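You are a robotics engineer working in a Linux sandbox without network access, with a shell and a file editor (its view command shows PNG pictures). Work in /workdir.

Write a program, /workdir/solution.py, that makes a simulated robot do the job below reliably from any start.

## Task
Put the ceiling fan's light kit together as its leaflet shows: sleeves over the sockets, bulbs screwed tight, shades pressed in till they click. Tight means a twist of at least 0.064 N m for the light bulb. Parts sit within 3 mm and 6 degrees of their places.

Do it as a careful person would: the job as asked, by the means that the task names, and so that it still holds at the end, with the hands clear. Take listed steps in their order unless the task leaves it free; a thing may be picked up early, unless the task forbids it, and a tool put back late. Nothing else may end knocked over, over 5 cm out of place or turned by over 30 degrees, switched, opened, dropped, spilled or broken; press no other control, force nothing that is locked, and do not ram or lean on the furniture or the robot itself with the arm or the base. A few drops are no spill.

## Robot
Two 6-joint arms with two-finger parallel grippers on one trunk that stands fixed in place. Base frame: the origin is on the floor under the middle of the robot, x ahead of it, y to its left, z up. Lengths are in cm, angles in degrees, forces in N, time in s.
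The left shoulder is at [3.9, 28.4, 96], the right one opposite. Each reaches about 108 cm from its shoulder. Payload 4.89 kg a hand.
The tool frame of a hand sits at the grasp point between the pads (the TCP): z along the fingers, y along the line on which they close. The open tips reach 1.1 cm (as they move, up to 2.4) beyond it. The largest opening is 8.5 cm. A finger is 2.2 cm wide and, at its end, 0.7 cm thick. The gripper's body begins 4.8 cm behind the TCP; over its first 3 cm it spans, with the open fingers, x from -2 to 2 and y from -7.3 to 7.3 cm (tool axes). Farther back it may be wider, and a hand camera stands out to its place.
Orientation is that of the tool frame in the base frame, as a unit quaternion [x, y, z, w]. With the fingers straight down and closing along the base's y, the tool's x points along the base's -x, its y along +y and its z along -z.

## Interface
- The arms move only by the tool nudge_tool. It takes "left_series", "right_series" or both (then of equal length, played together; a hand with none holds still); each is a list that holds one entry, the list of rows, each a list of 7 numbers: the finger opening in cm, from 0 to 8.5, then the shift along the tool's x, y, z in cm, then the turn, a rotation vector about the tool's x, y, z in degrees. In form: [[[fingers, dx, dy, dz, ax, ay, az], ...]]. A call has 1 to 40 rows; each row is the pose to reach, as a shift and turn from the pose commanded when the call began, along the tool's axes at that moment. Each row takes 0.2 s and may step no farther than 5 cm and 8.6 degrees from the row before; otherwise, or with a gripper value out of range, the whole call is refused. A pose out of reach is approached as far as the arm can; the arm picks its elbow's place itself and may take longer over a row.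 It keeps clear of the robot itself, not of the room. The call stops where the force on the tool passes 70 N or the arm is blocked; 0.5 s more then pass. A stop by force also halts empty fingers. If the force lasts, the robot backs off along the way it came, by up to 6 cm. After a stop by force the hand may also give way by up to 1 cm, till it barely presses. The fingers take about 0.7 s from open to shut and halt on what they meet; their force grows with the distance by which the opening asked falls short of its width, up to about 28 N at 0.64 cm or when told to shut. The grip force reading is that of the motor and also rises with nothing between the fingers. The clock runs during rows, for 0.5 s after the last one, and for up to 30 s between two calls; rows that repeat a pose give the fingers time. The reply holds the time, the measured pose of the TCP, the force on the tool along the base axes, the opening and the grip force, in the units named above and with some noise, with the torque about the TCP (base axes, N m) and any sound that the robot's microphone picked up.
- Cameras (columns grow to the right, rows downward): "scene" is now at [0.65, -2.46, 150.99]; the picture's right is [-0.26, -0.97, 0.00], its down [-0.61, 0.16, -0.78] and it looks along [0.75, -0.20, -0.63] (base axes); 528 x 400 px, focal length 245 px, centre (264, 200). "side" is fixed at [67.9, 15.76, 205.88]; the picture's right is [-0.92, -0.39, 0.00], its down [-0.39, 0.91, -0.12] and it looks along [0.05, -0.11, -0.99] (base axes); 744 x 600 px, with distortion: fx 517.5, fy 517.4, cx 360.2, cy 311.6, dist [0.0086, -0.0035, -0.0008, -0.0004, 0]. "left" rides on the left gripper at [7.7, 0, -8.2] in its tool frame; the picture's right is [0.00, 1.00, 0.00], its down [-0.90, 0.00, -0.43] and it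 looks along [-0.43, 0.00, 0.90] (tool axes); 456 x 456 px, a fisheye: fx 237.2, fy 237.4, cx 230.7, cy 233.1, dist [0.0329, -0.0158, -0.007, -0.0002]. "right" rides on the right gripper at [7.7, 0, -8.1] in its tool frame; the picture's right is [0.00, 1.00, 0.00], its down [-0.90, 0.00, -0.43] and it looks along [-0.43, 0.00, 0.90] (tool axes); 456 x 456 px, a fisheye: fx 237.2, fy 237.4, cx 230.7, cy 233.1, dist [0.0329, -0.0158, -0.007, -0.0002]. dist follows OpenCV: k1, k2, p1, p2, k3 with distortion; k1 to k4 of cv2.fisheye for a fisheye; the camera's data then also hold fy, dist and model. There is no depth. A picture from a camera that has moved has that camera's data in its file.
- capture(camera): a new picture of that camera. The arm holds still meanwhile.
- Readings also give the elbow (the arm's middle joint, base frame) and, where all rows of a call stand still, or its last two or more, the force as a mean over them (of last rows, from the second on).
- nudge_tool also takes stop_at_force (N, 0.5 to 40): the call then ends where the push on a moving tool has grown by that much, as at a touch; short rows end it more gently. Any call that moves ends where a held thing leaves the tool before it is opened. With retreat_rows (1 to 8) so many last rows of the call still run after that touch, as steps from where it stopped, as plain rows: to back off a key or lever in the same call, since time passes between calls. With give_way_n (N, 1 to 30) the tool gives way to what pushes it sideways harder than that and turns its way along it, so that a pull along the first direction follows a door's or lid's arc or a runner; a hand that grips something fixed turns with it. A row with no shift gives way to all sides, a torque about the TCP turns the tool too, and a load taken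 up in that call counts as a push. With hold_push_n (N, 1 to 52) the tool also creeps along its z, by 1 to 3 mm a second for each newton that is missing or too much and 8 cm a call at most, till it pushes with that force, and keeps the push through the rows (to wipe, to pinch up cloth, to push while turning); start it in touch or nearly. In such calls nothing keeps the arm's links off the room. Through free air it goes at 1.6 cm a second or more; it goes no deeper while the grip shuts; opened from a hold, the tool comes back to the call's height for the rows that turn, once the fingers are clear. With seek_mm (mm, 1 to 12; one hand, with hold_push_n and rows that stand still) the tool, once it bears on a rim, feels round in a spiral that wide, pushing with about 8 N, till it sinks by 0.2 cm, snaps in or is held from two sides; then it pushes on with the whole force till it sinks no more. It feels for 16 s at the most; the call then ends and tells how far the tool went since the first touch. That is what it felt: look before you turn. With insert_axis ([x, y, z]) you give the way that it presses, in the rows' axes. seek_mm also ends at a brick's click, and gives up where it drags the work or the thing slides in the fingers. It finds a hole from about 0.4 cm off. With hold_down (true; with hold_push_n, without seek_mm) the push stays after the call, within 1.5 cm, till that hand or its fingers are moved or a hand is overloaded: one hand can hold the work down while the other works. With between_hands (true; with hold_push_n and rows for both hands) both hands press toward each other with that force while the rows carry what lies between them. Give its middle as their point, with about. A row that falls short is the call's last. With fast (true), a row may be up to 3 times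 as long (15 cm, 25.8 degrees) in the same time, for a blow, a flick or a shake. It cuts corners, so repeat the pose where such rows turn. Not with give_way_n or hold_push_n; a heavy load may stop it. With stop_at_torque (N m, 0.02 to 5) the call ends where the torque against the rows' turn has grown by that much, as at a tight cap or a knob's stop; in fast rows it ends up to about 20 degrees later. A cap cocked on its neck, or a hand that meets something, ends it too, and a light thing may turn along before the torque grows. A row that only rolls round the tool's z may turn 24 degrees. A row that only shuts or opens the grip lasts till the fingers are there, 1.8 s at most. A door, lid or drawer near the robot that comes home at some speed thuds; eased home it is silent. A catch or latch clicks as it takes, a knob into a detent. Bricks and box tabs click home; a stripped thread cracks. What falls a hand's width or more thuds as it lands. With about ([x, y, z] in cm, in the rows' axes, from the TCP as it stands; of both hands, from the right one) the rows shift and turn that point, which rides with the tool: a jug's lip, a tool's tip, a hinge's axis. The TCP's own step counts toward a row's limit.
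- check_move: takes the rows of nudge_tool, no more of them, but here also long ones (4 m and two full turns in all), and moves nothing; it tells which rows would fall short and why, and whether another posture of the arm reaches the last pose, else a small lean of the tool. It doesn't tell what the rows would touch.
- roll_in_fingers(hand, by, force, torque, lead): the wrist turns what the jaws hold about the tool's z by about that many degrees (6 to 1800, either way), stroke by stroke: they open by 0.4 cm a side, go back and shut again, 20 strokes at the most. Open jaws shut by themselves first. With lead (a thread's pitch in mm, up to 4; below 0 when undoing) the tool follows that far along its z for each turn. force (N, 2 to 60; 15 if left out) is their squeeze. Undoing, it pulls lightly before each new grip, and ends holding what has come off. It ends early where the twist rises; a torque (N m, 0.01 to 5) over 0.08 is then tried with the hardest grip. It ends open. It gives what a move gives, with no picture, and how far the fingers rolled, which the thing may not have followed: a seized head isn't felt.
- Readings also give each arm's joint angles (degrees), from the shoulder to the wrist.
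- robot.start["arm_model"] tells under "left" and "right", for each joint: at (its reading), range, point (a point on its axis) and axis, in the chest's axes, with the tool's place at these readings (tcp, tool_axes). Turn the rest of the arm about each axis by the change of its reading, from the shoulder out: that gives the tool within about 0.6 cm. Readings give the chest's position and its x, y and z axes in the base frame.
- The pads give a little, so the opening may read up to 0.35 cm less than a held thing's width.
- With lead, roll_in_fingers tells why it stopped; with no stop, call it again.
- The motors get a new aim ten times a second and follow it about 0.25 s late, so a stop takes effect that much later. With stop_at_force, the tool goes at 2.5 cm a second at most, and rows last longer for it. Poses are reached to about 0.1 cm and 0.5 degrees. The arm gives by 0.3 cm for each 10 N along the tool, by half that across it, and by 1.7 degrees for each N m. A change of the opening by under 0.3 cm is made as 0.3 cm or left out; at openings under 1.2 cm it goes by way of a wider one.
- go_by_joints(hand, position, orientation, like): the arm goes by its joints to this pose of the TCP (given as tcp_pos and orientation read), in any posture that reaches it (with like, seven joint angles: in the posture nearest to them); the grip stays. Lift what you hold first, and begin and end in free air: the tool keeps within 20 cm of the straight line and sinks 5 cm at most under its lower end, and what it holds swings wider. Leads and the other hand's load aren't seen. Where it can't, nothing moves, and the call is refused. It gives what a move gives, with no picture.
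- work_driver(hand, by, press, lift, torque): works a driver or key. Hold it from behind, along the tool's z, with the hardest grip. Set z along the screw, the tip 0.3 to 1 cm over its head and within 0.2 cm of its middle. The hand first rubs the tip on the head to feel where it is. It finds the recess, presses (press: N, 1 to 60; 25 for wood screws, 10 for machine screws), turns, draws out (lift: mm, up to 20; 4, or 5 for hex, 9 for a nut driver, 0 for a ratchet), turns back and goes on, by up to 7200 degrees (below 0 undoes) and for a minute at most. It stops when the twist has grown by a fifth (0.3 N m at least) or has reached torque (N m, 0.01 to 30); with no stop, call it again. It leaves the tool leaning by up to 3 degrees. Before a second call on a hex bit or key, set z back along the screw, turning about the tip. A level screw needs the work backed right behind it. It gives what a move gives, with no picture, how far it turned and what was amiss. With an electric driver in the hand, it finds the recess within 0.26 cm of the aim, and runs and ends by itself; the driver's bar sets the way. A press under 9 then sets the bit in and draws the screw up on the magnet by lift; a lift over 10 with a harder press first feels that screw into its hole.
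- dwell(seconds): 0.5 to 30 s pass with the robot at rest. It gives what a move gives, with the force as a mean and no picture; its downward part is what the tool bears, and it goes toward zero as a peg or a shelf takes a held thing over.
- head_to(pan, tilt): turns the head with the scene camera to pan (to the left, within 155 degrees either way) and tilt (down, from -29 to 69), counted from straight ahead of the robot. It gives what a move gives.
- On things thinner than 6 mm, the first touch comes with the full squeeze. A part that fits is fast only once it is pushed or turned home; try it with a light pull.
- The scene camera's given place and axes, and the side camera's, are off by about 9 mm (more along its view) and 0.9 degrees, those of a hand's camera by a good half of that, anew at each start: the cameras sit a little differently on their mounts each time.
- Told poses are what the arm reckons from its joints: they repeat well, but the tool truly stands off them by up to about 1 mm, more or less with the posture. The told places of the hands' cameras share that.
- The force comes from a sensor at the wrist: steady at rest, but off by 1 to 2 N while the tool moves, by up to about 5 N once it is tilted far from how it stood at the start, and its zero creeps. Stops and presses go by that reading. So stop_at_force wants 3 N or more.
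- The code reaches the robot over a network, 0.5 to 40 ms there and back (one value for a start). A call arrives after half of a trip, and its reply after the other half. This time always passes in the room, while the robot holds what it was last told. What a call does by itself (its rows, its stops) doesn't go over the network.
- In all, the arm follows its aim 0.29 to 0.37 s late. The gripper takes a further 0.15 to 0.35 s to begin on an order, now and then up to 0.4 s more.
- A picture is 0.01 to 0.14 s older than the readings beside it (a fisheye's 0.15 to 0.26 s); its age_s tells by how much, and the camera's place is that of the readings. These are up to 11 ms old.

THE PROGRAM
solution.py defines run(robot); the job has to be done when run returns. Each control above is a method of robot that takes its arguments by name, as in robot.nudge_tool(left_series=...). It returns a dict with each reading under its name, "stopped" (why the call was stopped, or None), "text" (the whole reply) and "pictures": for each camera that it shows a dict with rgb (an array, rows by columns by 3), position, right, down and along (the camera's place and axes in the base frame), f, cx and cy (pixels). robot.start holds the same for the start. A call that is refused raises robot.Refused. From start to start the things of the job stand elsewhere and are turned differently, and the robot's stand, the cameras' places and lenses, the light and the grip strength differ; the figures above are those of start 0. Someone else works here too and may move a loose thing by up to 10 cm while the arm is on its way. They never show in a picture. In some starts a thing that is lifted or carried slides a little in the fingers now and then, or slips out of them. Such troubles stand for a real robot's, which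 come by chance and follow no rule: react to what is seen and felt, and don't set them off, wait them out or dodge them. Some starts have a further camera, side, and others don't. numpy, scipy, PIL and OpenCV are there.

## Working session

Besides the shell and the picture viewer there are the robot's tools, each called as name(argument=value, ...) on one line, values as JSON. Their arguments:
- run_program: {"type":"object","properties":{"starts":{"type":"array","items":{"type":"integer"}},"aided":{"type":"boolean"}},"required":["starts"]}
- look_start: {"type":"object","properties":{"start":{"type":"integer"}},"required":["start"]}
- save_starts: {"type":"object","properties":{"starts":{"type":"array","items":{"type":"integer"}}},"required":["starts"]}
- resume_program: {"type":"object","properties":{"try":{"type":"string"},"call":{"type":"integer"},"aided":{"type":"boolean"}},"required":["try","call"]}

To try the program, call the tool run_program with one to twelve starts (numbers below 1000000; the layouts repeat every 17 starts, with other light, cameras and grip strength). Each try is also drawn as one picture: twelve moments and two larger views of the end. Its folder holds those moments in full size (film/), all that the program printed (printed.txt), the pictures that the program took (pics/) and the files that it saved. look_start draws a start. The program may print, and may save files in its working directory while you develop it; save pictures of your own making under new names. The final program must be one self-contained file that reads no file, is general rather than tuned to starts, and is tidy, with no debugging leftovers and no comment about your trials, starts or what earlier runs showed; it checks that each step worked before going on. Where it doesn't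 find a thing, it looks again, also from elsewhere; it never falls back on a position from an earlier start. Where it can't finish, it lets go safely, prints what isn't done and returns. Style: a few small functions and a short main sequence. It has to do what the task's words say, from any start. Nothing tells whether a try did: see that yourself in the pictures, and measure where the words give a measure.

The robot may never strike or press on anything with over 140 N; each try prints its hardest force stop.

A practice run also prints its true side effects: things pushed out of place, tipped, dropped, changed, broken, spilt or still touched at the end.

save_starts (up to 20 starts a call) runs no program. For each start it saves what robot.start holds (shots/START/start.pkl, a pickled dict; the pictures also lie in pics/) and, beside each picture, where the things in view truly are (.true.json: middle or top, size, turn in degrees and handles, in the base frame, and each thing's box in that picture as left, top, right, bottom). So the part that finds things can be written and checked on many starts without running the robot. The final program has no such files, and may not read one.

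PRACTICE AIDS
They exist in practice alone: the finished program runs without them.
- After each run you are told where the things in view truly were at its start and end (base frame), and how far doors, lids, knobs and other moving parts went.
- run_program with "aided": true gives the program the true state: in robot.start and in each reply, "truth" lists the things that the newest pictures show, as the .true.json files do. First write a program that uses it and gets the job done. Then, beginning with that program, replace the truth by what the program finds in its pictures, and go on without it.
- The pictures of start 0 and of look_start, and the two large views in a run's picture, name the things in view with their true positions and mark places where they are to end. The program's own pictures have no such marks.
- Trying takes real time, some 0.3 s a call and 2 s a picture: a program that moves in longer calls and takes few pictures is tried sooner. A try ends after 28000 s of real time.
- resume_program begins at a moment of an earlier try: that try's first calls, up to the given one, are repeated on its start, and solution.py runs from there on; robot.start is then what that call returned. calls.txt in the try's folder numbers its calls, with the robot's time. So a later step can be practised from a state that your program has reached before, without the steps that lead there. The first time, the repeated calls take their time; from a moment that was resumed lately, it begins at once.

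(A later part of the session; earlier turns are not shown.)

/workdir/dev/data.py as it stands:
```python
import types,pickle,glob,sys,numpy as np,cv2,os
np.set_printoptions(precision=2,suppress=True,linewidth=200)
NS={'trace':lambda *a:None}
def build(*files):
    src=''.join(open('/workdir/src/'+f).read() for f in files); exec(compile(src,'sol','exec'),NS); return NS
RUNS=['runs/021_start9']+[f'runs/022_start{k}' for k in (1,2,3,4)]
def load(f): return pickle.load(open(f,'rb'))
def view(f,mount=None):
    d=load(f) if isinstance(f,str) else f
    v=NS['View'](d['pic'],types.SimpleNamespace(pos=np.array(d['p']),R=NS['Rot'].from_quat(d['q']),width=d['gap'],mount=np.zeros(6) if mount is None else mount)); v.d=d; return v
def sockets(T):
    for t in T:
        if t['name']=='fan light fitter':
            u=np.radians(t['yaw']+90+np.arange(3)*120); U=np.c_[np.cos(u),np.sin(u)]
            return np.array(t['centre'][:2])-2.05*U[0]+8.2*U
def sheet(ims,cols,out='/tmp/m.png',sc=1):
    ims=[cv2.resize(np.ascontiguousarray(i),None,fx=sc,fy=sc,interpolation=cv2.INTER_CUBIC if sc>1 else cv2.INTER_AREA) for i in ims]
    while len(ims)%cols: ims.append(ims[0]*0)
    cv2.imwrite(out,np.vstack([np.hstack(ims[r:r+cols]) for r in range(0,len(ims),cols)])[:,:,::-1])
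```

run_program(starts=[35,36,37,39,40,41,42,43,44,45,46,47], aided=true)

```text
start 35: the program ran to its end; ended at 1029 s after 482 calls; force stops 0; side effects: none; picture: runs/032_start35/film.png
truly, at the start (base frame, cm): fan light fitter middle [84.1, -13.6, 89.6], turned -102.0 degrees; socket sleeve middle [69.7, 12.2, 87.5], turned -14.0 degrees; socket sleeve middle [82.3, 12.7, 87.5], turned 2.0 degrees; socket sleeve middle [92.2, 12.8, 87.5], turned -8.0 degrees; light bulb middle [75.5, 4.6, 90.5], turned -5.0 degrees; bell shade middle [73.1, -37.7, 90.2], turned 11.0 degrees; light bulb middle [82.0, 4.0, 90.5], turned -5.0 degrees; bell shade middle [88.4, -35.6, 90.2], turned 12.0 degrees; light bulb middle [88.5, 3.5, 90.5], turned -5.0 degrees; bell shade middle [80.3, -51.0, 90.2], turned 4.0 degrees; light kit leaflet middle [91.6, 38.5, 99.1], turned -86.0 degrees; bulb holder middle [82.0, 4.0, 86.9], turned -95.0 degrees
truly, at the end (base frame, cm): fan light fitter middle [83.8, -13.6, 89.6], turned -103.0 degrees; socket sleeve middle [89.8, -15.0, 91.5], turned -6.0 degrees; socket sleeve middle [79.5, -5.3, 91.5], turned -1.0 degrees; socket sleeve middle [76.3, -19.1, 91.5], turned -79.0 degrees; light bulb middle [89.8, -15.0, 96.0], turned 71.0 degrees; bell shade middle [89.8, -15.0, 94.2], turned 56.0 degrees; light bulb middle [79.5, -5.3, 96.0], turned 64.0 degrees; bell shade middle [76.2, -19.1, 94.2], turned 23.0 degrees; light bulb middle [76.2, -19.1, 96.0], turned 60.0 degrees; bell shade middle [79.5, -5.3, 94.2], turned -1.0 degrees
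truly, parts that move: hall chest first right drawer slides from 0 (shut) to 300 (open) mm: 0 at the start, 0 to 0 on the way, 0 at the end; hall chest first centre drawer slides from 0 (shut) to 300 (open) mm: 0 at the start, 0 to 0 on the way, 0 at the end; hall chest first left drawer slides from 0 (shut) to 300 (open) mm: 0 at the start, 0 to 0 on the way, 0 at the end; hall chest second centre drawer slides from 0 (shut) to 300 (open) mm: 0 at the start, 0 to 0 on the way, 0 at the end; hall chest second right drawer slides from 0 (shut) to 300 (open) mm: 0 at the start, 0 to 0 on the way, 0 at the end
The light kit is together.

start 36: the program ran to its end; ended at 1054 s after 514 calls; force stops 0; side effects: none; picture: runs/032_start36/film.png
truly, at the start (base frame, cm): fan light fitter middle [86.8, -18.2, 89.6], turned -95.0 degrees; socket sleeve middle [83.3, 6.7, 87.5], turned -29.0 degrees; socket sleeve middle [75.3, 7.3, 87.5], turned 18.0 degrees; socket sleeve middle [88.9, 9.5, 87.5], turned 13.0 degrees; light bulb middle [69.9, -0.9, 90.5], turned -2.0 degrees; bell shade middle [75.1, -38.1, 90.2], turned 4.0 degrees; light bulb middle [76.4, -1.1, 90.5], turned -2.0 degrees; bell shade middle [92.2, -37.3, 90.2], turned 17.0 degrees; light bulb middle [82.9, -1.3, 90.5], turned -2.0 degrees; bell shade middle [83.0, -52.3, 90.2], turned 12.0 degrees; bulb holder middle [76.4, -1.1, 86.9], turned -92.0 degrees; light kit leaflet middle [92.6, 37.8, 99.1], turned -87.0 degrees
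truly, at the end (base frame, cm): fan light fitter middle [86.9, -18.0, 89.6], turned -96.0 degrees; socket sleeve middle [81.6, -10.3, 91.5], turned -68.0 degrees; socket sleeve middle [93.1, -18.6, 91.5], turned 18.0 degrees; socket sleeve middle [80.2, -24.5, 91.5], turned -59.0 degrees; light bulb middle [93.1, -18.6, 96.0], turned 59.0 degrees; bell shade middle [93.1, -18.6, 94.2], turned 46.0 degrees; light bulb middle [81.6, -10.3, 96.0], turned 53.0 degrees; bell shade middle [80.2, -24.5, 94.2], turned 27.0 degrees; light bulb middle [80.2, -24.5, 96.0], turned 125.0 degrees; bell shade middle [81.6, -10.3, 94.2], turned 13.0 degrees
truly, parts that move: hall chest first right drawer slides from 0 (shut) to 300 (open) mm: 0 at the start, 0 to 0 on the way, 0 at the end; hall chest first centre drawer slides from 0 (shut) to 300 (open) mm: 0 at the start, 0 to 0 on the way, 0 at the end; hall chest first left drawer slides from 0 (shut) to 300 (open) mm: 0 at the start, 0 to 0 on the way, 0 at the end; hall chest second centre drawer slides from 0 (shut) to 300 (open) mm: 0 at the start, 0 to 0 on the way, 0 at the end; hall chest second right drawer slides from 0 (shut) to 300 (open) mm: 0 at the start, 0 to 0 on the way, 0 at the end
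sleeve 3: the sleeve is not where it was
The light kit is together.

start 37: the program ran to its end; ended at 1010 s after 490 calls; force stops 0; side effects: none; picture: runs/032_start37/film.png
truly, at the start (base frame, cm): fan light fitter middle [87.0, -13.4, 89.6], turned -59.0 degrees; socket sleeve middle [69.4, 16.3, 87.5], turned 24.0 degrees; socket sleeve middle [82.2, 14.8, 87.5], turned -16.0 degrees; socket sleeve middle [90.6, 12.8, 87.5], turned -35.0 degrees; light bulb middle [71.3, 5.4, 90.5], turned -2.0 degrees; bell shade middle [73.5, -35.1, 90.2], turned 19.0 degrees; light bulb middle [77.8, 5.2, 90.5], turned -2.0 degrees; bell shade middle [96.5, -37.7, 90.2], turned -9.0 degrees; light bulb middle [84.3, 5.0, 90.5], turned -2.0 degrees; bell shade middle [93.7, -54.8, 90.2], turned 2.0 degrees
truly, at the end (base frame, cm): fan light fitter middle [87.0, -13.7, 89.6], turned -62.0 degrees; socket sleeve middle [92.4, -10.7, 91.5], turned 26.0 degrees; socket sleeve middle [85.1, -22.8, 91.5], turned -38.0 degrees; socket sleeve middle [78.3, -10.3, 91.5], turned -52.0 degrees; light bulb middle [92.5, -10.7, 96.0], turned 64.0 degrees; bell shade middle [92.5, -10.7, 94.2], turned 18.0 degrees; light bulb middle [85.0, -22.8, 96.0], turned 59.0 degrees; bell shade middle [78.3, -10.3, 94.2], turned -6.0 degrees; light bulb middle [78.3, -10.3, 96.0], turned 42.0 degrees; bell shade middle [85.0, -22.8, 94.2], turned 33.0 degrees
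truly, parts that move: hall chest first right drawer slides from 0 (shut) to 300 (open) mm: 0 at the start, 0 to 0 on the way, 0 at the end; hall chest first centre drawer slides from 0 (shut) to 300 (open) mm: 0 at the start, 0 to 0 on the way, 0 at the end; hall chest first left drawer slides from 0 (shut) to 300 (open) mm: 0 at the start, 0 to 0 on the way, 0 at the end; hall chest second centre drawer slides from 0 (shut) to 300 (open) mm: 0 at the start, 0 to 0 on the way, 0 at the end; hall chest second left drawer slides from 0 (shut) to 300 (open) mm: 0 at the start, 0 to 0 on the way, 0 at the end; hall chest second right drawer slides from 0 (shut) to 300 (open) mm: 0 at the start, 0 to 0 on the way, 0 at the end
sleeve 3: the sleeve is not where it was
The light kit is together.

start 39: the program ran to its end; ended at 1042 s after 488 calls; force stops 0; side effects: none; picture: runs/032_start39/film.png
truly, at the start (base frame, cm): fan light fitter middle [86.3, -18.8, 89.6], turned -80.0 degrees; socket sleeve middle [73.3, 12.5, 87.5], turned -16.0 degrees; socket sleeve middle [89.0, 8.6, 87.5], turned -7.0 degrees; socket sleeve middle [83.4, 11.4, 87.5], turned -20.0 degrees; light bulb middle [72.6, 1.5, 90.5], turned -8.0 degrees; bell shade middle [73.2, -38.0, 90.2], turned 6.0 degrees; light bulb middle [79.0, 0.5, 90.5], turned -8.0 degrees; bell shade middle [90.1, -38.3, 90.2], turned -4.0 degrees; light bulb middle [85.4, -0.4, 90.5], turned -8.0 degrees; bell shade middle [91.1, -53.3, 90.2], turned 2.0 degrees; bulb holder middle [79.0, 0.5, 86.9], turned -98.0 degrees; light kit leaflet middle [90.7, 38.0, 99.1], turned -83.0 degrees
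truly, at the end (base frame, cm): fan light fitter middle [85.9, -18.4, 89.6], turned -83.0 degrees; socket sleeve middle [92.0, -17.6, 91.5], turned -18.0 degrees; socket sleeve middle [80.8, -26.1, 91.5], turned -56.0 degrees; socket sleeve middle [79.0, -12.0, 91.5], turned -35.0 degrees; light bulb middle [92.0, -17.6, 96.0], turned 71.0 degrees; bell shade middle [92.0, -17.6, 94.2], turned 49.0 degrees; light bulb middle [79.0, -12.0, 96.0], turned 75.0 degrees; bell shade middle [79.0, -12.0, 94.2], turned 7.0 degrees; light bulb middle [80.7, -26.1, 96.0], turned 38.0 degrees; bell shade middle [80.7, -26.1, 94.2], turned 26.0 degrees
truly, parts that move: hall chest first right drawer slides from 0 (shut) to 300 (open) mm: 0 at the start, 0 to 0 on the way, 0 at the end; hall chest first centre drawer slides from 0 (shut) to 300 (open) mm: 0 at the start, 0 to 0 on the way, 0 at the end; hall chest first left drawer slides from 0 (shut) to 300 (open) mm: 0 at the start, 0 to 0 on the way, 0 at the end; hall chest second centre drawer slides from 0 (shut) to 300 (open) mm: 0 at the start, 0 to 0 on the way, 0 at the end; hall chest second right drawer slides from 0 (shut) to 300 (open) mm: 0 at the start, 0 to 0 on the way, 0 at the end
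sleeve 3: the sleeve is not where it was
The light kit is together.

start 40: the program ran to its end; ended at 983 s after 490 calls; force stops 0; side effects: none; picture: runs/032_start40/film.png
truly, at the start (base frame, cm): fan light fitter middle [83.8, -19.4, 89.6], turned -91.0 degrees; socket sleeve middle [80.8, 8.6, 87.5], turned -18.0 degrees; socket sleeve middle [78.2, 16.4, 87.5], turned 17.0 degrees; socket sleeve middle [76.0, 5.5, 87.5], turned 11.0 degrees; light bulb middle [73.6, -1.8, 90.5], turned 0.0 degrees; bell shade middle [74.3, -37.1, 90.2], turned -6.0 degrees; light bulb middle [80.1, -1.7, 90.5], turned 0.0 degrees; bell shade middle [97.3, -38.9, 90.2], turned 6.0 degrees; light bulb middle [86.6, -1.7, 90.5], turned 0.0 degrees; bell shade middle [89.6, -55.0, 90.2], turned 20.0 degrees; light kit leaflet middle [91.5, 37.7, 99.1], turned -88.0 degrees
truly, at the end (base frame, cm): fan light fitter middle [83.8, -19.5, 89.6], turned -90.0 degrees; socket sleeve middle [77.7, -12.4, 91.5], turned -35.0 degrees; socket sleeve middle [77.8, -26.6, 91.5], turned -7.0 degrees; socket sleeve middle [90.0, -19.5, 91.5], turned -28.0 degrees; light bulb middle [90.0, -19.5, 96.0], turned 75.0 degrees; bell shade middle [90.0, -19.5, 94.2], turned 34.0 degrees; light bulb middle [77.7, -12.5, 96.0], turned 75.0 degrees; bell shade middle [77.8, -26.7, 94.2], turned 28.0 degrees; light bulb middle [77.8, -26.7, 96.0], turned 52.0 degrees; bell shade middle [77.7, -12.5, 94.2], turned 34.0 degrees
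truly, parts that move: hall chest first right drawer slides from 0 (shut) to 300 (open) mm: 0 at the start, 0 to 0 on the way, 0 at the end; hall chest first centre drawer slides from 0 (shut) to 300 (open) mm: 0 at the start, 0 to 0 on the way, 0 at the end; hall chest first left drawer slides from 0 (shut) to 300 (open) mm: 0 at the start, 0 to 0 on the way, 0 at the end; hall chest second centre drawer slides from 0 (shut) to 300 (open) mm: 0 at the start, 0 to 0 on the way, 0 at the end; hall chest second left drawer slides from 0 (shut) to 300 (open) mm: 0 at the start, 0 to 0 on the way, 0 at the end; hall chest second right drawer slides from 0 (shut) to 300 (open) mm: 0 at the start, 0 to 0 on the way, 0 at the end
The light kit is together.

start 41: the program ran to its end; ended at 1615 s after 922 calls; force stops 0; side effects: none; picture: runs/032_start41/film.png
truly, at the start (base frame, cm): fan light fitter middle [87.9, -14.1, 89.6], turned -58.0 degrees; socket sleeve middle [69.9, 15.8, 87.5], turned -20.0 degrees; socket sleeve middle [78.0, 14.8, 87.5], turned -29.0 degrees; socket sleeve middle [87.0, 13.0, 87.5], turned 0.0 degrees; light bulb middle [77.1, 6.7, 90.5], turned 2.0 degrees; bell shade middle [76.0, -37.4, 90.2], turned 3.0 degrees; light bulb middle [83.6, 6.9, 90.5], turned 2.0 degrees; bell shade middle [97.7, -40.0, 90.2], turned -1.0 degrees; light bulb middle [90.1, 7.1, 90.5], turned 2.0 degrees; bell shade middle [84.7, -51.5, 90.2], turned -11.0 degrees
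truly, at the end (base frame, cm): fan light fitter middle [87.8, -14.5, 89.6], turned -61.0 degrees; socket sleeve middle [93.2, -11.4, 91.5], turned -24.0 degrees; socket sleeve middle [86.1, -23.7, 91.5], turned -70.0 degrees; socket sleeve middle [79.1, -11.3, 91.5], turned -11.0 degrees; light bulb middle [93.2, -11.5, 96.0], turned 56.0 degrees; bell shade middle [93.2, -11.5, 94.2], turned 8.0 degrees; light bulb middle [86.0, -23.7, 96.0], turned 45.0 degrees; bell shade middle [97.8, -39.6, 90.2], turned -2.0 degrees; light bulb middle [79.0, -11.3, 96.0], turned 45.0 degrees; bell shade middle [86.0, -23.7, 94.2], turned 3.0 degrees
truly, parts that move: hall chest first right drawer slides from 0 (shut) to 300 (open) mm: 0 at the start, 0 to 0 on the way, 0 at the end; hall chest first centre drawer slides from 0 (shut) to 300 (open) mm: 0 at the start, 0 to 0 on the way, 0 at the end; hall chest first left drawer slides from 0 (shut) to 300 (open) mm: 0 at the start, 0 to 0 on the way, 0 at the end; hall chest second centre drawer slides from 0 (shut) to 300 (open) mm: 0 at the start, 0 to 0 on the way, 0 at the end; hall chest second left drawer slides from 0 (shut) to 300 (open) mm: 0 at the start, 0 to 0 on the way, 0 at the end; hall chest second right drawer slides from 0 (shut) to 300 (open) mm: 0 at the start, 0 to 0 on the way, 0 at the end
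shade 3: the fitter is not where it was
shade 3: the fitter is not where it was
shade 3: the fitter is not where it was
shade 3: the fitter is not where it was
shade 3: the fitter is not where it was
shade 3: the fitter is not where it was
Not done: shade 3

start 42: the program ran to its end; ended at 1089 s after 511 calls; force stops 0; side effects: none; picture: runs/032_start42/film.png
truly, at the start (base frame, cm): fan light fitter middle [80.4, -16.2, 89.6], turned -123.0 degrees; socket sleeve middle [71.9, 14.2, 87.5], turned -11.0 degrees; socket sleeve middle [80.0, 12.9, 87.5], turned -3.0 degrees; socket sleeve middle [94.8, 3.1, 87.5], turned -25.0 degrees; light bulb middle [74.4, 2.6, 90.5], turned 12.0 degrees; bell shade middle [73.5, -37.7, 90.2], turned -4.0 degrees; light bulb middle [80.8, 3.9, 90.5], turned 12.0 degrees; bell shade middle [87.7, -37.5, 90.2], turned -17.0 degrees; light bulb middle [87.2, 5.3, 90.5], turned 12.0 degrees; bell shade middle [93.8, -53.2, 90.2], turned 26.0 degrees; light kit leaflet middle [87.1, 36.9, 99.1], turned -90.0 degrees; bulb holder middle [80.8, 3.9, 86.9], turned -78.0 degrees
truly, at the end (base frame, cm): fan light fitter middle [79.8, -15.7, 89.6], turned -126.0 degrees; socket sleeve middle [84.8, -19.3, 91.5], turned -10.0 degrees; socket sleeve middle [79.0, -6.4, 91.5], turned -56.0 degrees; socket sleeve middle [70.7, -18.0, 91.5], turned -30.0 degrees; light bulb middle [84.8, -19.3, 96.0], turned 73.0 degrees; bell shade middle [84.8, -19.3, 94.2], turned 26.0 degrees; light bulb middle [79.0, -6.4, 96.0], turned 72.0 degrees; bell shade middle [79.0, -6.4, 94.2], turned -29.0 degrees; light bulb middle [70.7, -17.9, 96.0], turned 66.0 degrees; bell shade middle [70.7, -17.9, 94.2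], turned 57.0 degrees
truly, parts that move: hall chest first right drawer slides from 0 (shut) to 300 (open) mm: 0 at the start, 0 to 0 on the way, 0 at the end; hall chest first centre drawer slides from 0 (shut) to 300 (open) mm: 0 at the start, 0 to 0 on the way, 0 at the end; hall chest first left drawer slides from 0 (shut) to 300 (open) mm: 0 at the start, 0 to 0 on the way, 0 at the end; hall chest second centre drawer slides from 0 (shut) to 300 (open) mm: 0 at the start, 0 to 0 on the way, 0 at the end; hall chest second left drawer slides from 0 (shut) to 300 (open) mm: 0 at the start, 0 to 0 on the way, 0 at the end; hall chest second right drawer slides from 0 (shut) to 300 (open) mm: 0 at the start, 0 to 0 on the way, 0 at the end
The light kit is together.

start 43: the program ran to its end; ended at 1088 s after 583 calls; force stops 0; side effects: none; picture: runs/032_start43/film.png
truly, at the start (base frame, cm): fan light fitter middle [90.3, -17.2, 89.6], turned -63.0 degrees; socket sleeve middle [70.0, 10.7, 87.5], turned -26.0 degrees; socket sleeve middle [78.0, 11.2, 87.5], turned 20.0 degrees; socket sleeve middle [99.3, 2.2, 87.5], turned 1.0 degrees; light bulb middle [69.8, 2.6, 90.5], turned 3.0 degrees; bell shade middle [75.2, -38.0, 90.2], turned 9.0 degrees; light bulb middle [76.3, 3.0, 90.5], turned 3.0 degrees; bell shade middle [95.0, -38.9, 90.2], turned -4.0 degrees; light bulb middle [82.8, 3.4, 90.5], turned 3.0 degrees; bell shade middle [75.3, -53.5, 90.2], turned 9.0 degrees; light kit leaflet middle [83.8, 37.9, 99.1], turned -97.0 degrees
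truly, at the end (base frame, cm): fan light fitter middle [89.9, -17.1, 89.6], turned -61.0 degrees; socket sleeve middle [95.3, -14.2, 91.5], turned 33.0 degrees; socket sleeve middle [88.0, -26.3, 91.5], turned -27.0 degrees; socket sleeve middle [81.2, -13.8, 91.5], turned -10.0 degrees; light bulb middle [95.3, -14.2, 96.0], turned 62.0 degrees; bell shade middle [95.3, -14.2, 94.2], turned 32.0 degrees; light bulb middle [87.9, -26.3, 96.0], turned 76.0 degrees; bell shade middle [81.1, -13.8, 94.2], turned -13.0 degrees; light bulb middle [81.1, -13.8, 96.0], turned -45.0 degrees; bell shade middle [87.9, -26.3, 94.2], turned 15.0 degrees
truly, parts that move: hall chest first right drawer slides from 0 (shut) to 300 (open) mm: 0 at the start, 0 to 0 on the way, 0 at the end; hall chest first centre drawer slides from 0 (shut) to 300 (open) mm: 0 at the start, 0 to 0 on the way, 0 at the end; hall chest first left drawer slides from 0 (shut) to 300 (open) mm: 0 at the start, 0 to 0 on the way, 0 at the end; hall chest second centre drawer slides from 0 (shut) to 300 (open) mm: 0 at the start, 0 to 0 on the way, 0 at the end; hall chest second right drawer slides from 0 (shut) to 300 (open) mm: 0 at the start, 0 to 0 on the way, 0 at the end
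shade 3: the fitter is not where it was
The light kit is together.

start 44: the program ran to its end; ended at 1183 s after 562 calls; force stops 0; side effects: none; picture: runs/032_start44/film.png
truly, at the start (base frame, cm): fan light fitter middle [85.5, -17.8, 89.6], turned -73.0 degrees; socket sleeve middle [73.2, 17.3, 87.5], turned 5.0 degrees; socket sleeve middle [82.1, 13.5, 87.5], turned -21.0 degrees; socket sleeve middle [99.6, 1.1, 87.5], turned 29.0 degrees; light bulb middle [73.3, 5.8, 90.5], turned -7.0 degrees; bell shade middle [74.1, -37.0, 90.2], turned 1.0 degrees; light bulb middle [79.8, 5.0, 90.5], turned -7.0 degrees; bell shade middle [93.8, -37.0, 90.2], turned 2.0 degrees; light bulb middle [86.2, 4.3, 90.5], turned -7.0 degrees; bell shade middle [89.4, -53.6, 90.2], turned -13.0 degrees; light kit leaflet middle [88.0, 38.5, 99.1], turned -95.0 degrees; bulb holder middle [79.8, 5.0, 86.9], turned -97.0 degrees
truly, at the end (base frame, cm): fan light fitter middle [85.6, -18.5, 89.6], turned -75.0 degrees; socket sleeve middle [91.6, -16.9, 91.5], turned -8.0 degrees; socket sleeve middle [81.7, -27.0, 91.5], turned -69.0 degrees; socket sleeve middle [77.9, -13.3, 91.5], turned 18.0 degrees; light bulb middle [91.6, -16.9, 96.0], turned 74.0 degrees; bell shade middle [91.6, -16.9, 94.2], turned -13.0 degrees; light bulb middle [81.6, -27.0, 96.0], turned 74.0 degrees; bell shade middle [77.9, -13.3, 94.2], turned -20.0 degrees; light bulb middle [77.9, -13.3, 96.0], turned 24.0 degrees; bell shade middle [81.6, -27.0, 94.2], turned 9.0 degrees
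truly, parts that move: hall chest first right drawer slides from 0 (shut) to 300 (open) mm: 0 at the start, 0 to 0 on the way, 0 at the end; hall chest first centre drawer slides from 0 (shut) to 300 (open) mm: 0 at the start, 0 to 0 on the way, 0 at the end; hall chest first left drawer slides from 0 (shut) to 300 (open) mm: 0 at the start, 0 to 0 on the way, 0 at the end; hall chest second centre drawer slides from 0 (shut) to 300 (open) mm: 0 at the start, 0 to 0 on the way, 0 at the end; hall chest second left drawer slides from 0 (shut) to 300 (open) mm: 0 at the start, 0 to 0 on the way, 0 at the end; hall chest second right drawer slides from 0 (shut) to 300 (open) mm: 0 at the start, 0 to 0 on the way, 0 at the end
bulb 3: the bulb does not go in
The light kit is together.

start 45: the program ran to its end; ended at 1279 s after 607 calls; force stops 0; side effects: none; picture: runs/032_start45/film.png
truly, at the start (base frame, cm): fan light fitter middle [91.0, -14.8, 89.6], turned -73.0 degrees; socket sleeve middle [79.5, 17.6, 87.5], turned 9.0 degrees; socket sleeve middle [73.8, 14.8, 87.5], turned -8.0 degrees; socket sleeve middle [93.8, 8.1, 87.5], turned -36.0 degrees; light bulb middle [73.9, 4.3, 90.5], turned 4.0 degrees; bell shade middle [74.2, -36.5, 90.2], turned -3.0 degrees; light bulb middle [80.4, 4.7, 90.5], turned 4.0 degrees; bell shade middle [95.3, -40.5, 90.2], turned -12.0 degrees; light bulb middle [86.9, 5.1, 90.5], turned 4.0 degrees; bell shade middle [78.3, -54.1, 90.2], turned 22.0 degrees; bulb holder middle [80.4, 4.7, 86.9], turned -86.0 degrees
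truly, at the end (base frame, cm): fan light fitter middle [90.1, -15.1, 89.6], turned -75.0 degrees; socket sleeve middle [82.4, -9.8, 91.5], turned -23.0 degrees; socket sleeve middle [96.1, -13.5, 91.5], turned -3.0 degrees; socket sleeve middle [86.0, -23.5, 91.5], turned -100.0 degrees; light bulb middle [96.1, -13.5, 96.0], turned 24.0 degrees; bell shade middle [74.2, -36.5, 90.2], turned -3.0 degrees; light bulb middle [84.7, 0.2, 87.6], turned -102.0 degrees; bell shade middle [95.3, -40.5, 90.2], turned -12.0 degrees; light bulb middle [82.3, -9.8, 96.0], turned 47.0 degrees; bell shade middle [78.3, -54.1, 90.2], turned 22.0 degrees
truly, parts that move: hall chest first right drawer slides from 0 (shut) to 300 (open) mm: 0 at the start, 0 to 0 on the way, 0 at the end; hall chest first centre drawer slides from 0 (shut) to 300 (open) mm: 0 at the start, 0 to 0 on the way, 0 at the end; hall chest first left drawer slides from 0 (shut) to 300 (open) mm: 0 at the start, 0 to 0 on the way, 0 at the end; hall chest second centre drawer slides from 0 (shut) to 300 (open) mm: 0 at the start, 0 to 0 on the way, 0 at the end; hall chest second left drawer slides from 0 (shut) to 300 (open) mm: 0 at the start, 0 to 0 on the way, 0 at the end
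sleeve 3: the sleeve is not where it was
sleeve 3: the sleeve does not go in
bulb 2: it does not sit on its socket
bulb 3: no loose bulb is to be seen
bulb 3: no loose bulb is to be seen
bulb 3: no loose bulb is to be seen
bulb 3: no loose bulb is to be seen
bulb 3: no loose bulb is to be seen
bulb 3: no loose bulb is to be seen
Not done: bulb 3, shade 1, shade 2, shade 3

start 46: the program ran to its end; ended at 995 s after 473 calls; force stops 0; side effects: none; picture: runs/032_start46/film.png
truly, at the start (base frame, cm): fan light fitter middle [81.3, -18.0, 89.6], turned -78.0 degrees; socket sleeve middle [69.6, 13.3, 87.5], turned 0.0 degrees; socket sleeve middle [74.5, 15.9, 87.5], turned 12.0 degrees; socket sleeve middle [92.6, 13.2, 87.5], turned -38.0 degrees; light bulb middle [73.6, 3.4, 90.5], turned -12.0 degrees; bell shade middle [74.9, -36.8, 90.2], turned 2.0 degrees; light bulb middle [80.0, 2.1, 90.5], turned -12.0 degrees; bell shade middle [92.9, -37.3, 90.2], turned -9.0 degrees; light bulb middle [86.4, 0.8, 90.5], turned -12.0 degrees; bell shade middle [85.1, -55.0, 90.2], turned -24.0 degrees; bulb holder middle [80.0, 2.1, 86.9], turned -102.0 degrees
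truly, at the end (base frame, cm): fan light fitter middle [81.3, -18.2, 89.6], turned -79.0 degrees; socket sleeve middle [87.4, -17.1, 91.5], turned -10.0 degrees; socket sleeve middle [74.0, -12.4, 91.5], turned -8.0 degrees; socket sleeve middle [76.7, -26.3, 91.5], turned -115.0 degrees; light bulb middle [87.4, -17.0, 96.0], turned 70.0 degrees; bell shade middle [87.4, -17.0, 94.2], turned 46.0 degrees; light bulb middle [74.0, -12.4, 96.0], turned 60.0 degrees; bell shade middle [76.6, -26.3, 94.2], turned 7.0 degrees; light bulb middle [76.6, -26.3, 96.0], turned 35.0 degrees; bell shade middle [74.0, -12.4, 94.2], turned -15.0 degrees
truly, parts that move: hall chest first right drawer slides from 0 (shut) to 300 (open) mm: 0 at the start, 0 to 0 on the way, 0 at the end; hall chest first centre drawer slides from 0 (shut) to 300 (open) mm: 0 at the start, 0 to 0 on the way, 0 at the end; hall chest first left drawer slides from 0 (shut) to 300 (open) mm: 0 at the start, 0 to 0 on the way, 0 at the end; hall chest second centre drawer slides from 0 (shut) to 300 (open) mm: 0 at the start, 0 to 0 on the way, 0 at the end; hall chest second left drawer slides from 0 (shut) to 300 (open) mm: 0 at the start, 0 to 0 on the way, 0 at the end; hall chest second right drawer slides from 0 (shut) to 300 (open) mm: 0 at the start, 0 to 0 on the way, 0 at the end
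The light kit is together.

start 47: the program ran to its end; ended at 1033 s after 544 calls; force stops 0; side effects: none; picture: runs/032_start47/film.png
truly, at the start (base frame, cm): fan light fitter middle [91.8, -16.1, 89.6], turned -115.0 degrees; socket sleeve middle [69.7, 15.2, 87.5], turned 14.0 degrees; socket sleeve middle [79.0, 12.3, 87.5], turned -19.0 degrees; socket sleeve middle [96.6, 4.7, 87.5], turned 7.0 degrees; light bulb middle [70.4, 2.9, 90.5], turned 9.0 degrees; bell shade middle [72.2, -37.2, 90.2], turned 4.0 degrees; light bulb middle [76.8, 3.9, 90.5], turned 9.0 degrees; bell shade middle [88.9, -38.2, 90.2], turned -6.0 degrees; light bulb middle [83.2, 4.9, 90.5], turned 9.0 degrees; bell shade middle [78.6, -51.9, 90.2], turned -20.0 degrees; bulb holder middle [76.8, 3.9, 86.9], turned -81.0 degrees
truly, at the end (base frame, cm): fan light fitter middle [91.2, -16.5, 89.6], turned -115.0 degrees; socket sleeve middle [96.7, -19.1, 91.5], turned 20.0 degrees; socket sleeve middle [88.7, -7.4, 91.5], turned -47.0 degrees; socket sleeve middle [82.6, -20.3, 91.5], turned -8.0 degrees; light bulb middle [96.8, -19.1, 96.0], turned 55.0 degrees; bell shade middle [96.8, -19.1, 94.2], turned 33.0 degrees; light bulb middle [88.7, -7.5, 96.0], turned 77.0 degrees; bell shade middle [82.6, -20.3, 94.2], turned 9.0 degrees; light bulb middle [82.6, -20.3, 96.0], turned 55.0 degrees; bell shade middle [88.7, -7.5, 94.2], turned -32.0 degrees
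truly, parts that move: hall chest first right drawer slides from 0 (shut) to 300 (open) mm: 0 at the start, 0 to 0 on the way, 0 at the end; hall chest first centre drawer slides from 0 (shut) to 300 (open) mm: 0 at the start, 0 to 0 on the way, 0 at the end; hall chest first left drawer slides from 0 (shut) to 300 (open) mm: 0 at the start, 0 to 0 on the way, 0 at the end; hall chest second centre drawer slides from 0 (shut) to 300 (open) mm: 0 at the start, 0 to 0 on the way, 0 at the end; hall chest second right drawer slides from 0 (shut) to 300 (open) mm: 0 at the start, 0 to 0 on the way, 0 at the end
The light kit is together.
```

```bash
cd /workdir; grep -h ">> fitter" runs/032_start41/log.txt | tail -12; echo; grep -h ">> fitter" runs/032_start43/log.txt | tail -7; echo; for r in runs/032_start*; do echo $r $(grep ">> pressed" $r/log.txt | cut -c12-) '|' $(grep ">> TIGHT" $r/log.txt | cut -c10-); done
```

```text
>> fitter [0.01 -0.01 -0.01] 2.04 3.00
>> fitter [0.11 -0.13 -0.07] 2.06 3.00
>> fitter [0.05 -0.05 -0.02] 1.91 3.00
>> fitter [0.03 0.02 0.02] 2.23 2.75
>> fitter [-0.10 0.01 -0.03] 1.87 3.00
>> fitter [0.06 0.02 0.04] 2.35 2.94
>> fitter [0.20 0.50 0.51] 0.49 2.00
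>> fitter [0.20 0.42 0.58] 0.50 2.03
>> fitter [0.25 0.56 0.71] 0.51 2.00
>> fitter [0.36 0.51 0.68] 0.50 2.01
>> fitter [0.41 0.78 0.99] 0.55 2.00
>> fitter [0.22 0.39 0.59] 0.46 2.02

>> fitter [-0.00 -0.03 -0.04] 2.00 3.00
>> fitter [0.10 0.07 0.00] 2.11 2.54
>> fitter [-0.02 0.00 0.00] 1.98 3.00
>> fitter [-0.02 -0.04 0.05] 2.42 2.94
>> fitter [-0.36 -0.50 -0.59] 0.51 1.82
>> fitter [-0.09 0.02 -0.01] 0.58 1.87
>> fitter [0.11 -0.01 0.02] 2.32 2.69

runs/032_start35 True 1.18 0 20 True 0.44 0 20 True 0.82 0 20 | 1080.24 0.23 1079.97 0.20 1072.92 0.35
runs/032_start36 True 0.43 0 20 True -0.88 0 20 False 8.23 0 20 True 3.28 -0.21 20 | 1077.10 0.19 1102.23 0.25 1075.10 0.20
runs/032_start37 True -0.33 0 20 True -2.81 0 20 True 1.64 0 20 | 1080.06 0.21 1092.05 0.17 1081.41 0.19
runs/032_start39 True 1.16 0 20 True -0.70 0 20 True 1.59 0 20 | 1081.80 0.24 1080.22 0.23 1078.96 0.21
runs/032_start40 False -7.13 0 20 True -2.47 0.18 20 False -8.70 0 20 True -1.70 0.22 20 True 0.36 0 20 | 1079.61 0.21 1079.18 0.20 1077.65 0.25
runs/032_start41 False -7.47 0 20 True -2.31 0.19 20 True -6.67 0 20 | 1073.79 0.18 1078.47 0.27 1079.59 0.23
runs/032_start42 False 7.06 0 20 True 5.70 -0.18 20 False 7.52 0 20 True 1.00 -0.19 20 True 8.58 0 20 | 1077.59 0.20 1083.79 0.18 1078.69 0.20
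runs/032_start43 True 1.18 0 20 True -0.44 0 20 True -1.11 0 20 | 1077.31 0.18 1079.07 0.18 1173.58 0.22
runs/032_start44 True -0.36 0 20 True -0.53 0 20 True -0.63 0 20 | 1121.85 0.20 1079.14 0.27 1095.19 0.28
runs/032_start45 | 1092.32 0.20 1081.79 0.21
runs/032_start46 True 0.76 0 20 True 1.52 0 20 True -4.36 0 20 | 1080.34 0.19 1095.02 0.20 1078.81 0.25
runs/032_start47 True -1.73 0 20 True 0.82 0 20 True -1.67 0 20 | 1131.01 0.18 1079.36 0.19 1077.92 0.25
```

```bash
cd /workdir && grep -n ">> \(chosen\|lowered\|survey\|stage\|on socket\|refind\|screw\|bulb\|TIGHT\)" runs/032_start45/log.txt | cut -c1-170 | head -70
```

```text
31:>> bulb (([74.00 4.50], 0.60), ([80.50 4.75], 0.58), ([87.00 5.25], 0.58), ([98.50 -44.25], 0.23), ([100.25 -40.00], 0.23), ([82.00 -57.00], 0.22), ([72.00 -40.75], 0.
34:>> chosen sleeve 0 1.30 20 [73.88 14.91]
38:>> refind sleeve [73.88 14.91] [-0.01 0.00] 0.90
42:>> refind sleeve [73.87 14.92] [-0.00 0.00] 0.95
63:>> lowered 4.78 3.95 stopped in row 2 (right hand): it sank and bears again, or is held from two sides; the commanded pose is now the measured one
72:>> on socket 1 [-0.02 -0.02] 0.87
73:>> chosen sleeve 1 1.30 15 [79.63 17.65]
77:>> refind sleeve [79.63 17.65] [-0.01 -0.02] 0.89
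81:>> refind sleeve [79.62 17.63] [0.04 0.03] 0.75
102:>> lowered 3.99 3.95 stopped in row 2 (right hand): it sank and bears again, or is held from two sides; the commanded pose is now the measured one
111:>> on socket 1 [0.02 -0.04] 0.70
112:>> chosen sleeve 2 1.01 30 [93.83 8.21]
116:>> refind sleeve [93.83 8.21] [0.01 -0.03] 0.95
119:>> refind sleeve [93.83 8.19] [-0.02 -0.42] -0.00
123:>> refind sleeve [93.83 8.19] [0.57 -0.43] -0.00
140:>> survey 1.61 [[96.91 -12.80] [83.16 -9.80] [87.41 -23.30]]
141:>> stage 1 0.00
143:>> bulb (([80.50 4.75], 0.62), ([87.00 5.25], 0.58), ([74.00 4.50], 0.55), ([97.25 -12.75], 0.33), ([96.75 15.00], 0.25), ([83.25 -9.75], 0.25), ([98.25 -44.50], 0.23
146:>> chosen sleeve 2 1.30 30 [86.99 13.23]
150:>> refind sleeve [86.99 13.23] [0.05 0.05] 0.57
154:>> refind sleeve [87.04 13.28] [0.01 0.03] 0.51
175:>> lowered 7.65 3.95 None
190:>> lowered 7.64 3.95 None
205:>> lowered 7.65 3.95 None
214:>> lowered 0.04 0.00 stopped in row 16 (right hand): the force on the tool changed by as much as was asked; the commanded pose now lies on the row's line, as far alon
237:>> survey 1.48 [[96.96 -12.79] [83.21 -9.79] [87.46 -23.29]]
238:>> stage 1 -0.04
240:>> bulb (([74.00 4.50], 0.58), ([80.50 4.75], 0.56), ([87.00 5.25], 0.52), ([97.25 -12.75], 0.30), ([97.25 14.25], 0.28), ([83.25 -9.50], 0.25), ([100.00 -41.75], 0.2
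243:>> chosen sleeve 2 1.30 30 [87.02 13.21]
247:>> refind sleeve [87.02 13.21] [0.03 0.03] 0.60
251:>> refind sleeve [87.05 13.24] [0.03 -0.00] 0.58
272:>> lowered 4.02 3.95 stopped in row 2 (right hand): it sank and bears again, or is held from two sides; the commanded pose is now the measured one
281:>> on socket 1 [-0.01 0.02] 0.81
282:>> chosen bulb 0 1.30 20 [73.95 4.41]
285:>> refind bulb [73.95 4.41] [0.03 -0.05] 0.84
289:>> refind bulb [73.98 4.36] [0.09 0.02] 0.47
307:>> lowered 7.03 6.90 stopped in row 2 (right hand): it sank and bears again, or is held from two sides; the commanded pose is now the measured one
317:>> on socket 2 [0.04 0.07] 0.80
318:>> screw 30 70.00 102.50
731:>> TIGHT 1092.32 0.20
740:>> on socket 2 [0.05 -0.02] 0.85
741:>> chosen bulb 1 1.30 0 [80.42 4.78]
744:>> refind bulb [80.42 4.78] [-0.02 0.07] 0.80
748:>> refind bulb [80.40 4.85] [0.03 -0.07] 0.76
766:>> lowered 7.39 6.90 None
778:>> lowered 6.97 6.90 None
788:>> on socket 2 [1.53 -0.54] 0.15
805:>> survey 1.38 [[96.07 -13.28] [82.32 -10.03] [86.32 -23.53]]
806:>> stage 2 0.10
808:>> bulb (([87.00 5.25], 0.61), ([86.50 -23.75], 0.27), ([100.25 -41.00], 0.25), ([97.75 -44.75], 0.24), ([82.50 -10.25], 0.24), ([78.00 -39.00], 0.23), ([82.50 -56.50
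811:>> chosen bulb 1 1.30 15 [86.95 5.18]
814:>> refind bulb [86.95 5.18] [0.00 -0.01] 0.85
818:>> refind bulb [86.95 5.18] [0.02 0.03] 0.75
836:>> lowered 7.00 6.90 stopped in row 2 (right hand): it sank and bears again, or is held from two sides; the commanded pose is now the measured one
846:>> on socket 2 [-0.07 0.32] 0.68
847:>> screw 0 75.00 120
988:>> TIGHT 1081.79 0.21
997:>> on socket 2 [-0.03 -0.04] 0.70
1014:>> survey 1.40 [[95.95 -13.48] [82.45 -9.73] [85.95 -23.23]]
1015:>> stage 2 0.03
1017:>> bulb (([86.25 -23.25], 0.29), ([97.25 14.75], 0.22), ([82.00 -57.00], 0.22), ([98.50 -44.00], 0.22), ([85.00 -0.75], 0.22), ([71.75 -40.50], 0.21), ([84.75 14.50]
1035:>> survey 1.50 [[96.12 -13.48] [82.37 -9.73] [86.12 -23.23]]
1036:>> stage 2 0.04
1038:>> bulb (([86.25 -23.25], 0.25), ([97.25 15.00], 0.25), ([98.75 -43.75], 0.22), ([82.25 -56.75], 0.21), ([71.75 -40.25], 0.20), ([89.75 14.25], 0.20), ([75.25 -56.25
1056:>> survey 1.43 [[96.20 -13.48] [82.45 -9.73] [85.95 -23.23]]
1057:>> stage 2 0.02
1059:>> bulb (([86.25 -23.50], 0.28), ([100.25 -41.00], 0.26), ([98.50 -44.25], 0.24), ([77.75 -39.50], 0.22), ([82.25 -56.75], 0.22), ([94.50 -45.50], 0.21), ([72.25 -41
1077:>> survey 1.27 [[96.20 -13.48] [82.45 -9.73] [86.20 -23.23]]
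1078:>> stage 2 0.04
1080:>> bulb (([97.50 14.25], 0.29), ([86.25 -23.50], 0.22), ([82.25 -56.50], 0.21), ([71.50 -40.00], 0.21), ([100.00 -42.00], 0.20), ([75.25 -56.25], 0.19), ([90.75 14.0
```

```bash
cd /workdir && sed -n 747,790p runs/032_start45/log.txt | cut -c1-200; echo ......; sed -n 153,192p runs/032_start45/log.txt | cut -c1-180
```

```text
394 picture 394_fetch_and_put_on_take
>> refind bulb [80.40 4.85] [0.03 -0.07] 0.76
395 t773 r fetch_and_put_on/take/go [80.41 4.81 91.56] zyz [ 47 180  43] F [0.7 0.3 0.2] tw -0.01 w 5.04 
       t bulb [80.4, 4.7, 90.5] 0
396 t775 r take/grip/shift [80.41 4.81 91.59] zyz [ 47 180  43] F [0.7 0.2 0.3] tw 0.00 w 3.44 
       t bulb [80.4, 4.8, 90.6] 1
397 t777 r fetch_and_put_on/take/go [80.37 4.90 94.46] zyz [ 47 180  43] F [ 0.8  0.3 -0.3] tw 0.02 w 3.44 
       t bulb [80.3, 4.9, 93.4] 1
398 t779 r put_on/hover/go [76.48 2.44 106.83] zyz [ 47 180  43] F [ 0.7 -0.7 -0.8] tw 0.02 w 3.44 
399 t782 r put_on/hover/go [82.62 -9.36 106.79] zyz [-143  180  143] F [ 0.7  0.2 -1. ] tw -0.00 w 3.44 
400 picture 400_fetch_and_put_on_put_on
>> fitter [0.07 -0.04 -0.01] 1.96 3.00
401 t784 r fetch_and_put_on/put_on/go [82.66 -9.35 104.69] zyz [-142  180  142] F [ 0.6  0.1 -0.2] tw -0.00 w 3.44 
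402 t788 r fetch_and_put_on/put_on/go [82.83 -9.34 99.50] zyz [ 38 180 -38] F [0.3 0.  0. ] tw 0.00 w 3.44 
       sleeve [82.6, -9.5, 91.5] 0 t bulb [82.9, -9.3, 98.6] 7
403 t790 r put_on/lower/shift [82.81 -9.33 98.23] zyz [ 11 180 -64] F [ 0.7 -0.1  0.5] tw -0.01 w 3.44  the force on the tool changed by as much as was asked; the commanded pose now lies on the row's 
       sleeve [82.6, -9.5, 91.5] 0 t bulb [82.9, -9.3, 97.4] 7
404 t808 r put_on/lower/shift [83.14 -9.76 98.10] zyz [ -26  179 -101] F [ 6.5 -2.7  2.8] tw 0.02 w 3.4 
       sleeve [82.5, -9.5, 91.5] 0 t bulb [83.2, -9.8, 97.3] 10
>> lowered 7.39 6.90 None
405 t809 r put_on/hover/go [83.02 -9.65 106.62] zyz [ -8 180 -82] F [ 0.5  0.2 -0.7] tw 0.03 w 3.4 
406 t811 r put_on/hover/go [82.63 -9.45 106.86] zyz [ -7 180 -83] F [ 1.   0.  -0.8] tw 0.02 w 3.4 
407 picture 407_fetch_and_put_on_put_on
>> fitter [-0.08 -0.01 0.08] 1.97 3.00
408 t813 r fetch_and_put_on/put_on/go [82.59 -9.45 104.62] zyz [173 180  97] F [ 0.9 -0.3  0.1] tw -0.00 w 3.4 
409 t816 r fetch_and_put_on/put_on/go [82.67 -9.39 99.53] zyz [173 180  97] F [0.6 0.2 0. ] tw -0.01 w 3.4 
       sleeve [82.5, -9.5, 91.5] 0 t bulb [82.7, -9.4, 98.7] 9
410 t819 r put_on/lower/shift [82.66 -9.41 98.18] zyz [173 180  97] F [0.7 0.5 0.2] tw -0.02 w 3.4  the force on the tool changed by as much as was asked; the commanded pose now lies on the row's line
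       sleeve [82.5, -9.5, 91.5] 0 t bulb [82.7, -9.4, 97.3] 9
411 t836 r put_on/lower/shift [82.15 -9.49 97.68] zyz [-175  179  111] F [-0.5  1.5  1.5] tw -0.00 w 3.4 
       sleeve [82.8, -9.4, 91.5] 0 t bulb [82.2, -9.5, 96.9] 9
>> lowered 6.97 6.90 None
412 t840 r put_on/stroke/shift [82.28 -9.54 97.48] zyz [ 51 179  96] F [2.6 0.9 0.3] tw -0.02 w 3.4 
       sleeve [82.3, -10.2, 91.5] 0 t bulb [82.2, -9.6, 96.7] 11
413 t842 r let_go/grip/shift [82.16 -9.52 97.48] zyz [ 56 179 101] F [0.7 0.1 0.5] tw -0.01 w 5.0 
       sleeve [82.3, -10.2, 91.5] 0
414 t844 r put_on/let_go/go [82.12 -9.59 101.45] zyz [ 56 179 101] F [ 0.9  0.2 -1.1] tw 0.03 w 5.0 
       sleeve [82.3, -10.2, 91.5] 0
415 t845 r look_down_at/hover/go [82.15 -9.58 106.80] zyz [ 56 179 101] F [ 0.   0.  -0.1] tw 0.02 w 5.0 
416 t850 r look_down_at/hover/go [82.60 -9.49 106.85] zyz [154 180  79] F [ 1.  -0.3 -0.7] tw 0.01 w 5.0 
417 picture 417_screw_bulb_look_down_at
>> on socket 2 [1.53 -0.54] 0.15
418 t851 r back_off/hover/go [82.47 -9.45 106.86] zyz [127 180  53] F [ 1.  -0.3 -0.6] tw 0.02 w 5.0 
419 t853 r back_off/hover/go [77.28 -11.74 116.99] zyz [127 180  53] F [ 1.2 -0.2 -0.6] tw 0.01 w 5.0 
......
93 picture 093_fetch_and_put_on_take
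>> refind sleeve [87.04 13.28] [0.01 0.03] 0.51
94 t203 r fetch_and_put_on/take/go [86.91 12.64 89.79] zyz [ 75 150   0] F [ 3.7  1.2 -0.2] tw -0.07 w 4.0 
       sleeve [86.9, 13.2, 87.5] 0
95 t205 r take/grip/shift [86.90 12.64 89.80] zyz [ 75 150   0] F [ 3.7  1.3 -0.1] tw -0.08 w 2.23 
       sleeve [87.0, 13.2, 87.6] 0
96 t206 r fetch_and_put_on/take/go [86.90 12.66 92.68] zyz [ 75 150   0] F [ 3.8  1.4 -1.1] tw -0.06 w 2.23 
       sleeve [87.0, 13.2, 90.4] 0
97 t208 r put_on/hover/go [85.36 11.71 101.80] zyz [ 75 150   0] F [ 4.   1.7 -1.1] tw -0.06 w 2.23 
       sleeve [85.5, 12.2, 99.6] 0
98 t211 r put_on/hover/go [86.57 -23.49 101.84] zyz [ 15 150   0] F [2.7 2.  0.5] tw -0.03 w 2.23 
       sleeve [87.1, -23.3, 99.6] 0
99 picture 099_fetch_and_put_on_put_on
>> fitter [0.06 0.05 -0.00] 2.37 3.00
100 t214 r fetch_and_put_on/put_on/go [86.70 -23.46 100.83] zyz [ 15 150   0] F [2.6 1.3 0.2] tw -0.05 w 2.23 
       sleeve [87.2, -23.3, 98.6] 0
101 t216 r fetch_and_put_on/put_on/go [86.85 -23.37 98.53] zyz [ 15 150   0] F [2.8 1.1 0.8] tw -0.05 w 2.23 
       sleeve [87.3, -23.2, 96.3] 0
102 t218 r put_on/lower/shift [86.85 -23.38 97.39] zyz [ 15 150   0] F [3.1 1.8 1.4] tw -0.03 w 2.23  the force on the tool changed by as much as was asked; the commanded pose now 
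       sleeve [87.3, -23.2, 95.1] 0
103 t235 r put_on/lower/shift [86.88 -23.47 97.38] zyz [ 13 150   0] F [2.  0.7 4.7] tw -0.05 w 2.23 
       sleeve [87.4, -23.3, 95.1] 0
>> lowered 7.65 3.95 None
104 t237 r put_on/hover/go [86.89 -23.46 101.63] zyz [ 15 150   0] F [ 2.2  1.6 -0.1] tw -0.02 w 2.23 
       sleeve [87.4, -23.3, 99.4] 0
105 t238 r put_on/hover/go [86.89 -23.45 101.83] zyz [ 15 150   0] F [ 2.5  1.6 -0.6] tw -0.03 w 2.23 
       sleeve [87.4, -23.3, 99.6] 0
106 picture 106_fetch_and_put_on_put_on
>> fitter [-0.01 -0.00 -0.00] 2.40 3.00
107 t241 r fetch_and_put_on/put_on/go [86.84 -23.43 100.80] zyz [ 15 150   0] F [2.5 0.5 0.3] tw -0.04 w 2.23 
       sleeve [87.3, -23.3, 98.6] 1
108 t243 r fetch_and_put_on/put_on/go [86.82 -23.42 98.54] zyz [ 15 150   0] F [2.5 1.5 0.9] tw -0.04 w 2.23 
       sleeve [87.3, -23.3, 96.3] 0
109 t245 r put_on/lower/shift [86.79 -23.41 97.39] zyz [ 15 150   0] F [2.5 1.8 2.3] tw -0.05 w 2.23  the force on the tool changed by as much as was asked; the commanded pose now 
       sleeve [87.3, -23.3, 95.2] 0
110 t262 r put_on/lower/shift [87.38 -23.49 97.37] zyz [ 15 150   0] F [3.  3.3 4.1] tw -0.02 w 2.23 
       sleeve [87.9, -23.3, 95.1] 0
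>> lowered 7.64 3.95 None
111 t264 r put_on/hover/go [87.36 -23.57 101.60] zyz [ 14 150   0] F [2.6 1.1 0.6] tw -0.03 w 2.23 
       sleeve [87.9, -23.4, 99.4] 0
```

```bash
cd /workdir && cat > dev/pk.py <<'E'
import sys; sys.path.insert(0,'dev')
from data import *
cols,sc=int(sys.argv[1]),float(sys.argv[2])
sheet([load(f)['pic']['rgb'] for f in sys.argv[3:]],cols,sc=sc)
E
ls runs/032_start41/*put_on_put_on.pkl | tail -8 | head -3; ls runs/032_start43/*put_on_put_on.pkl | tail -2; python3 dev/pk.py 3 1 $(ls runs/032_start41/*put_on_put_on.pkl | tail -8 | head -3) runs/032_start45/400_* runs/032_start45/407_* $(ls runs/032_start46/*put_on_put_on.pkl | sed -n 5p)
```

```text
runs/032_start41/670_fetch_and_put_on_put_on.pkl
runs/032_start41/718_fetch_and_put_on_put_on.pkl
runs/032_start41/752_fetch_and_put_on_put_on.pkl
runs/032_start43/525_fetch_and_put_on_put_on.pkl
runs/032_start43/557_fetch_and_put_on_put_on.pkl
```

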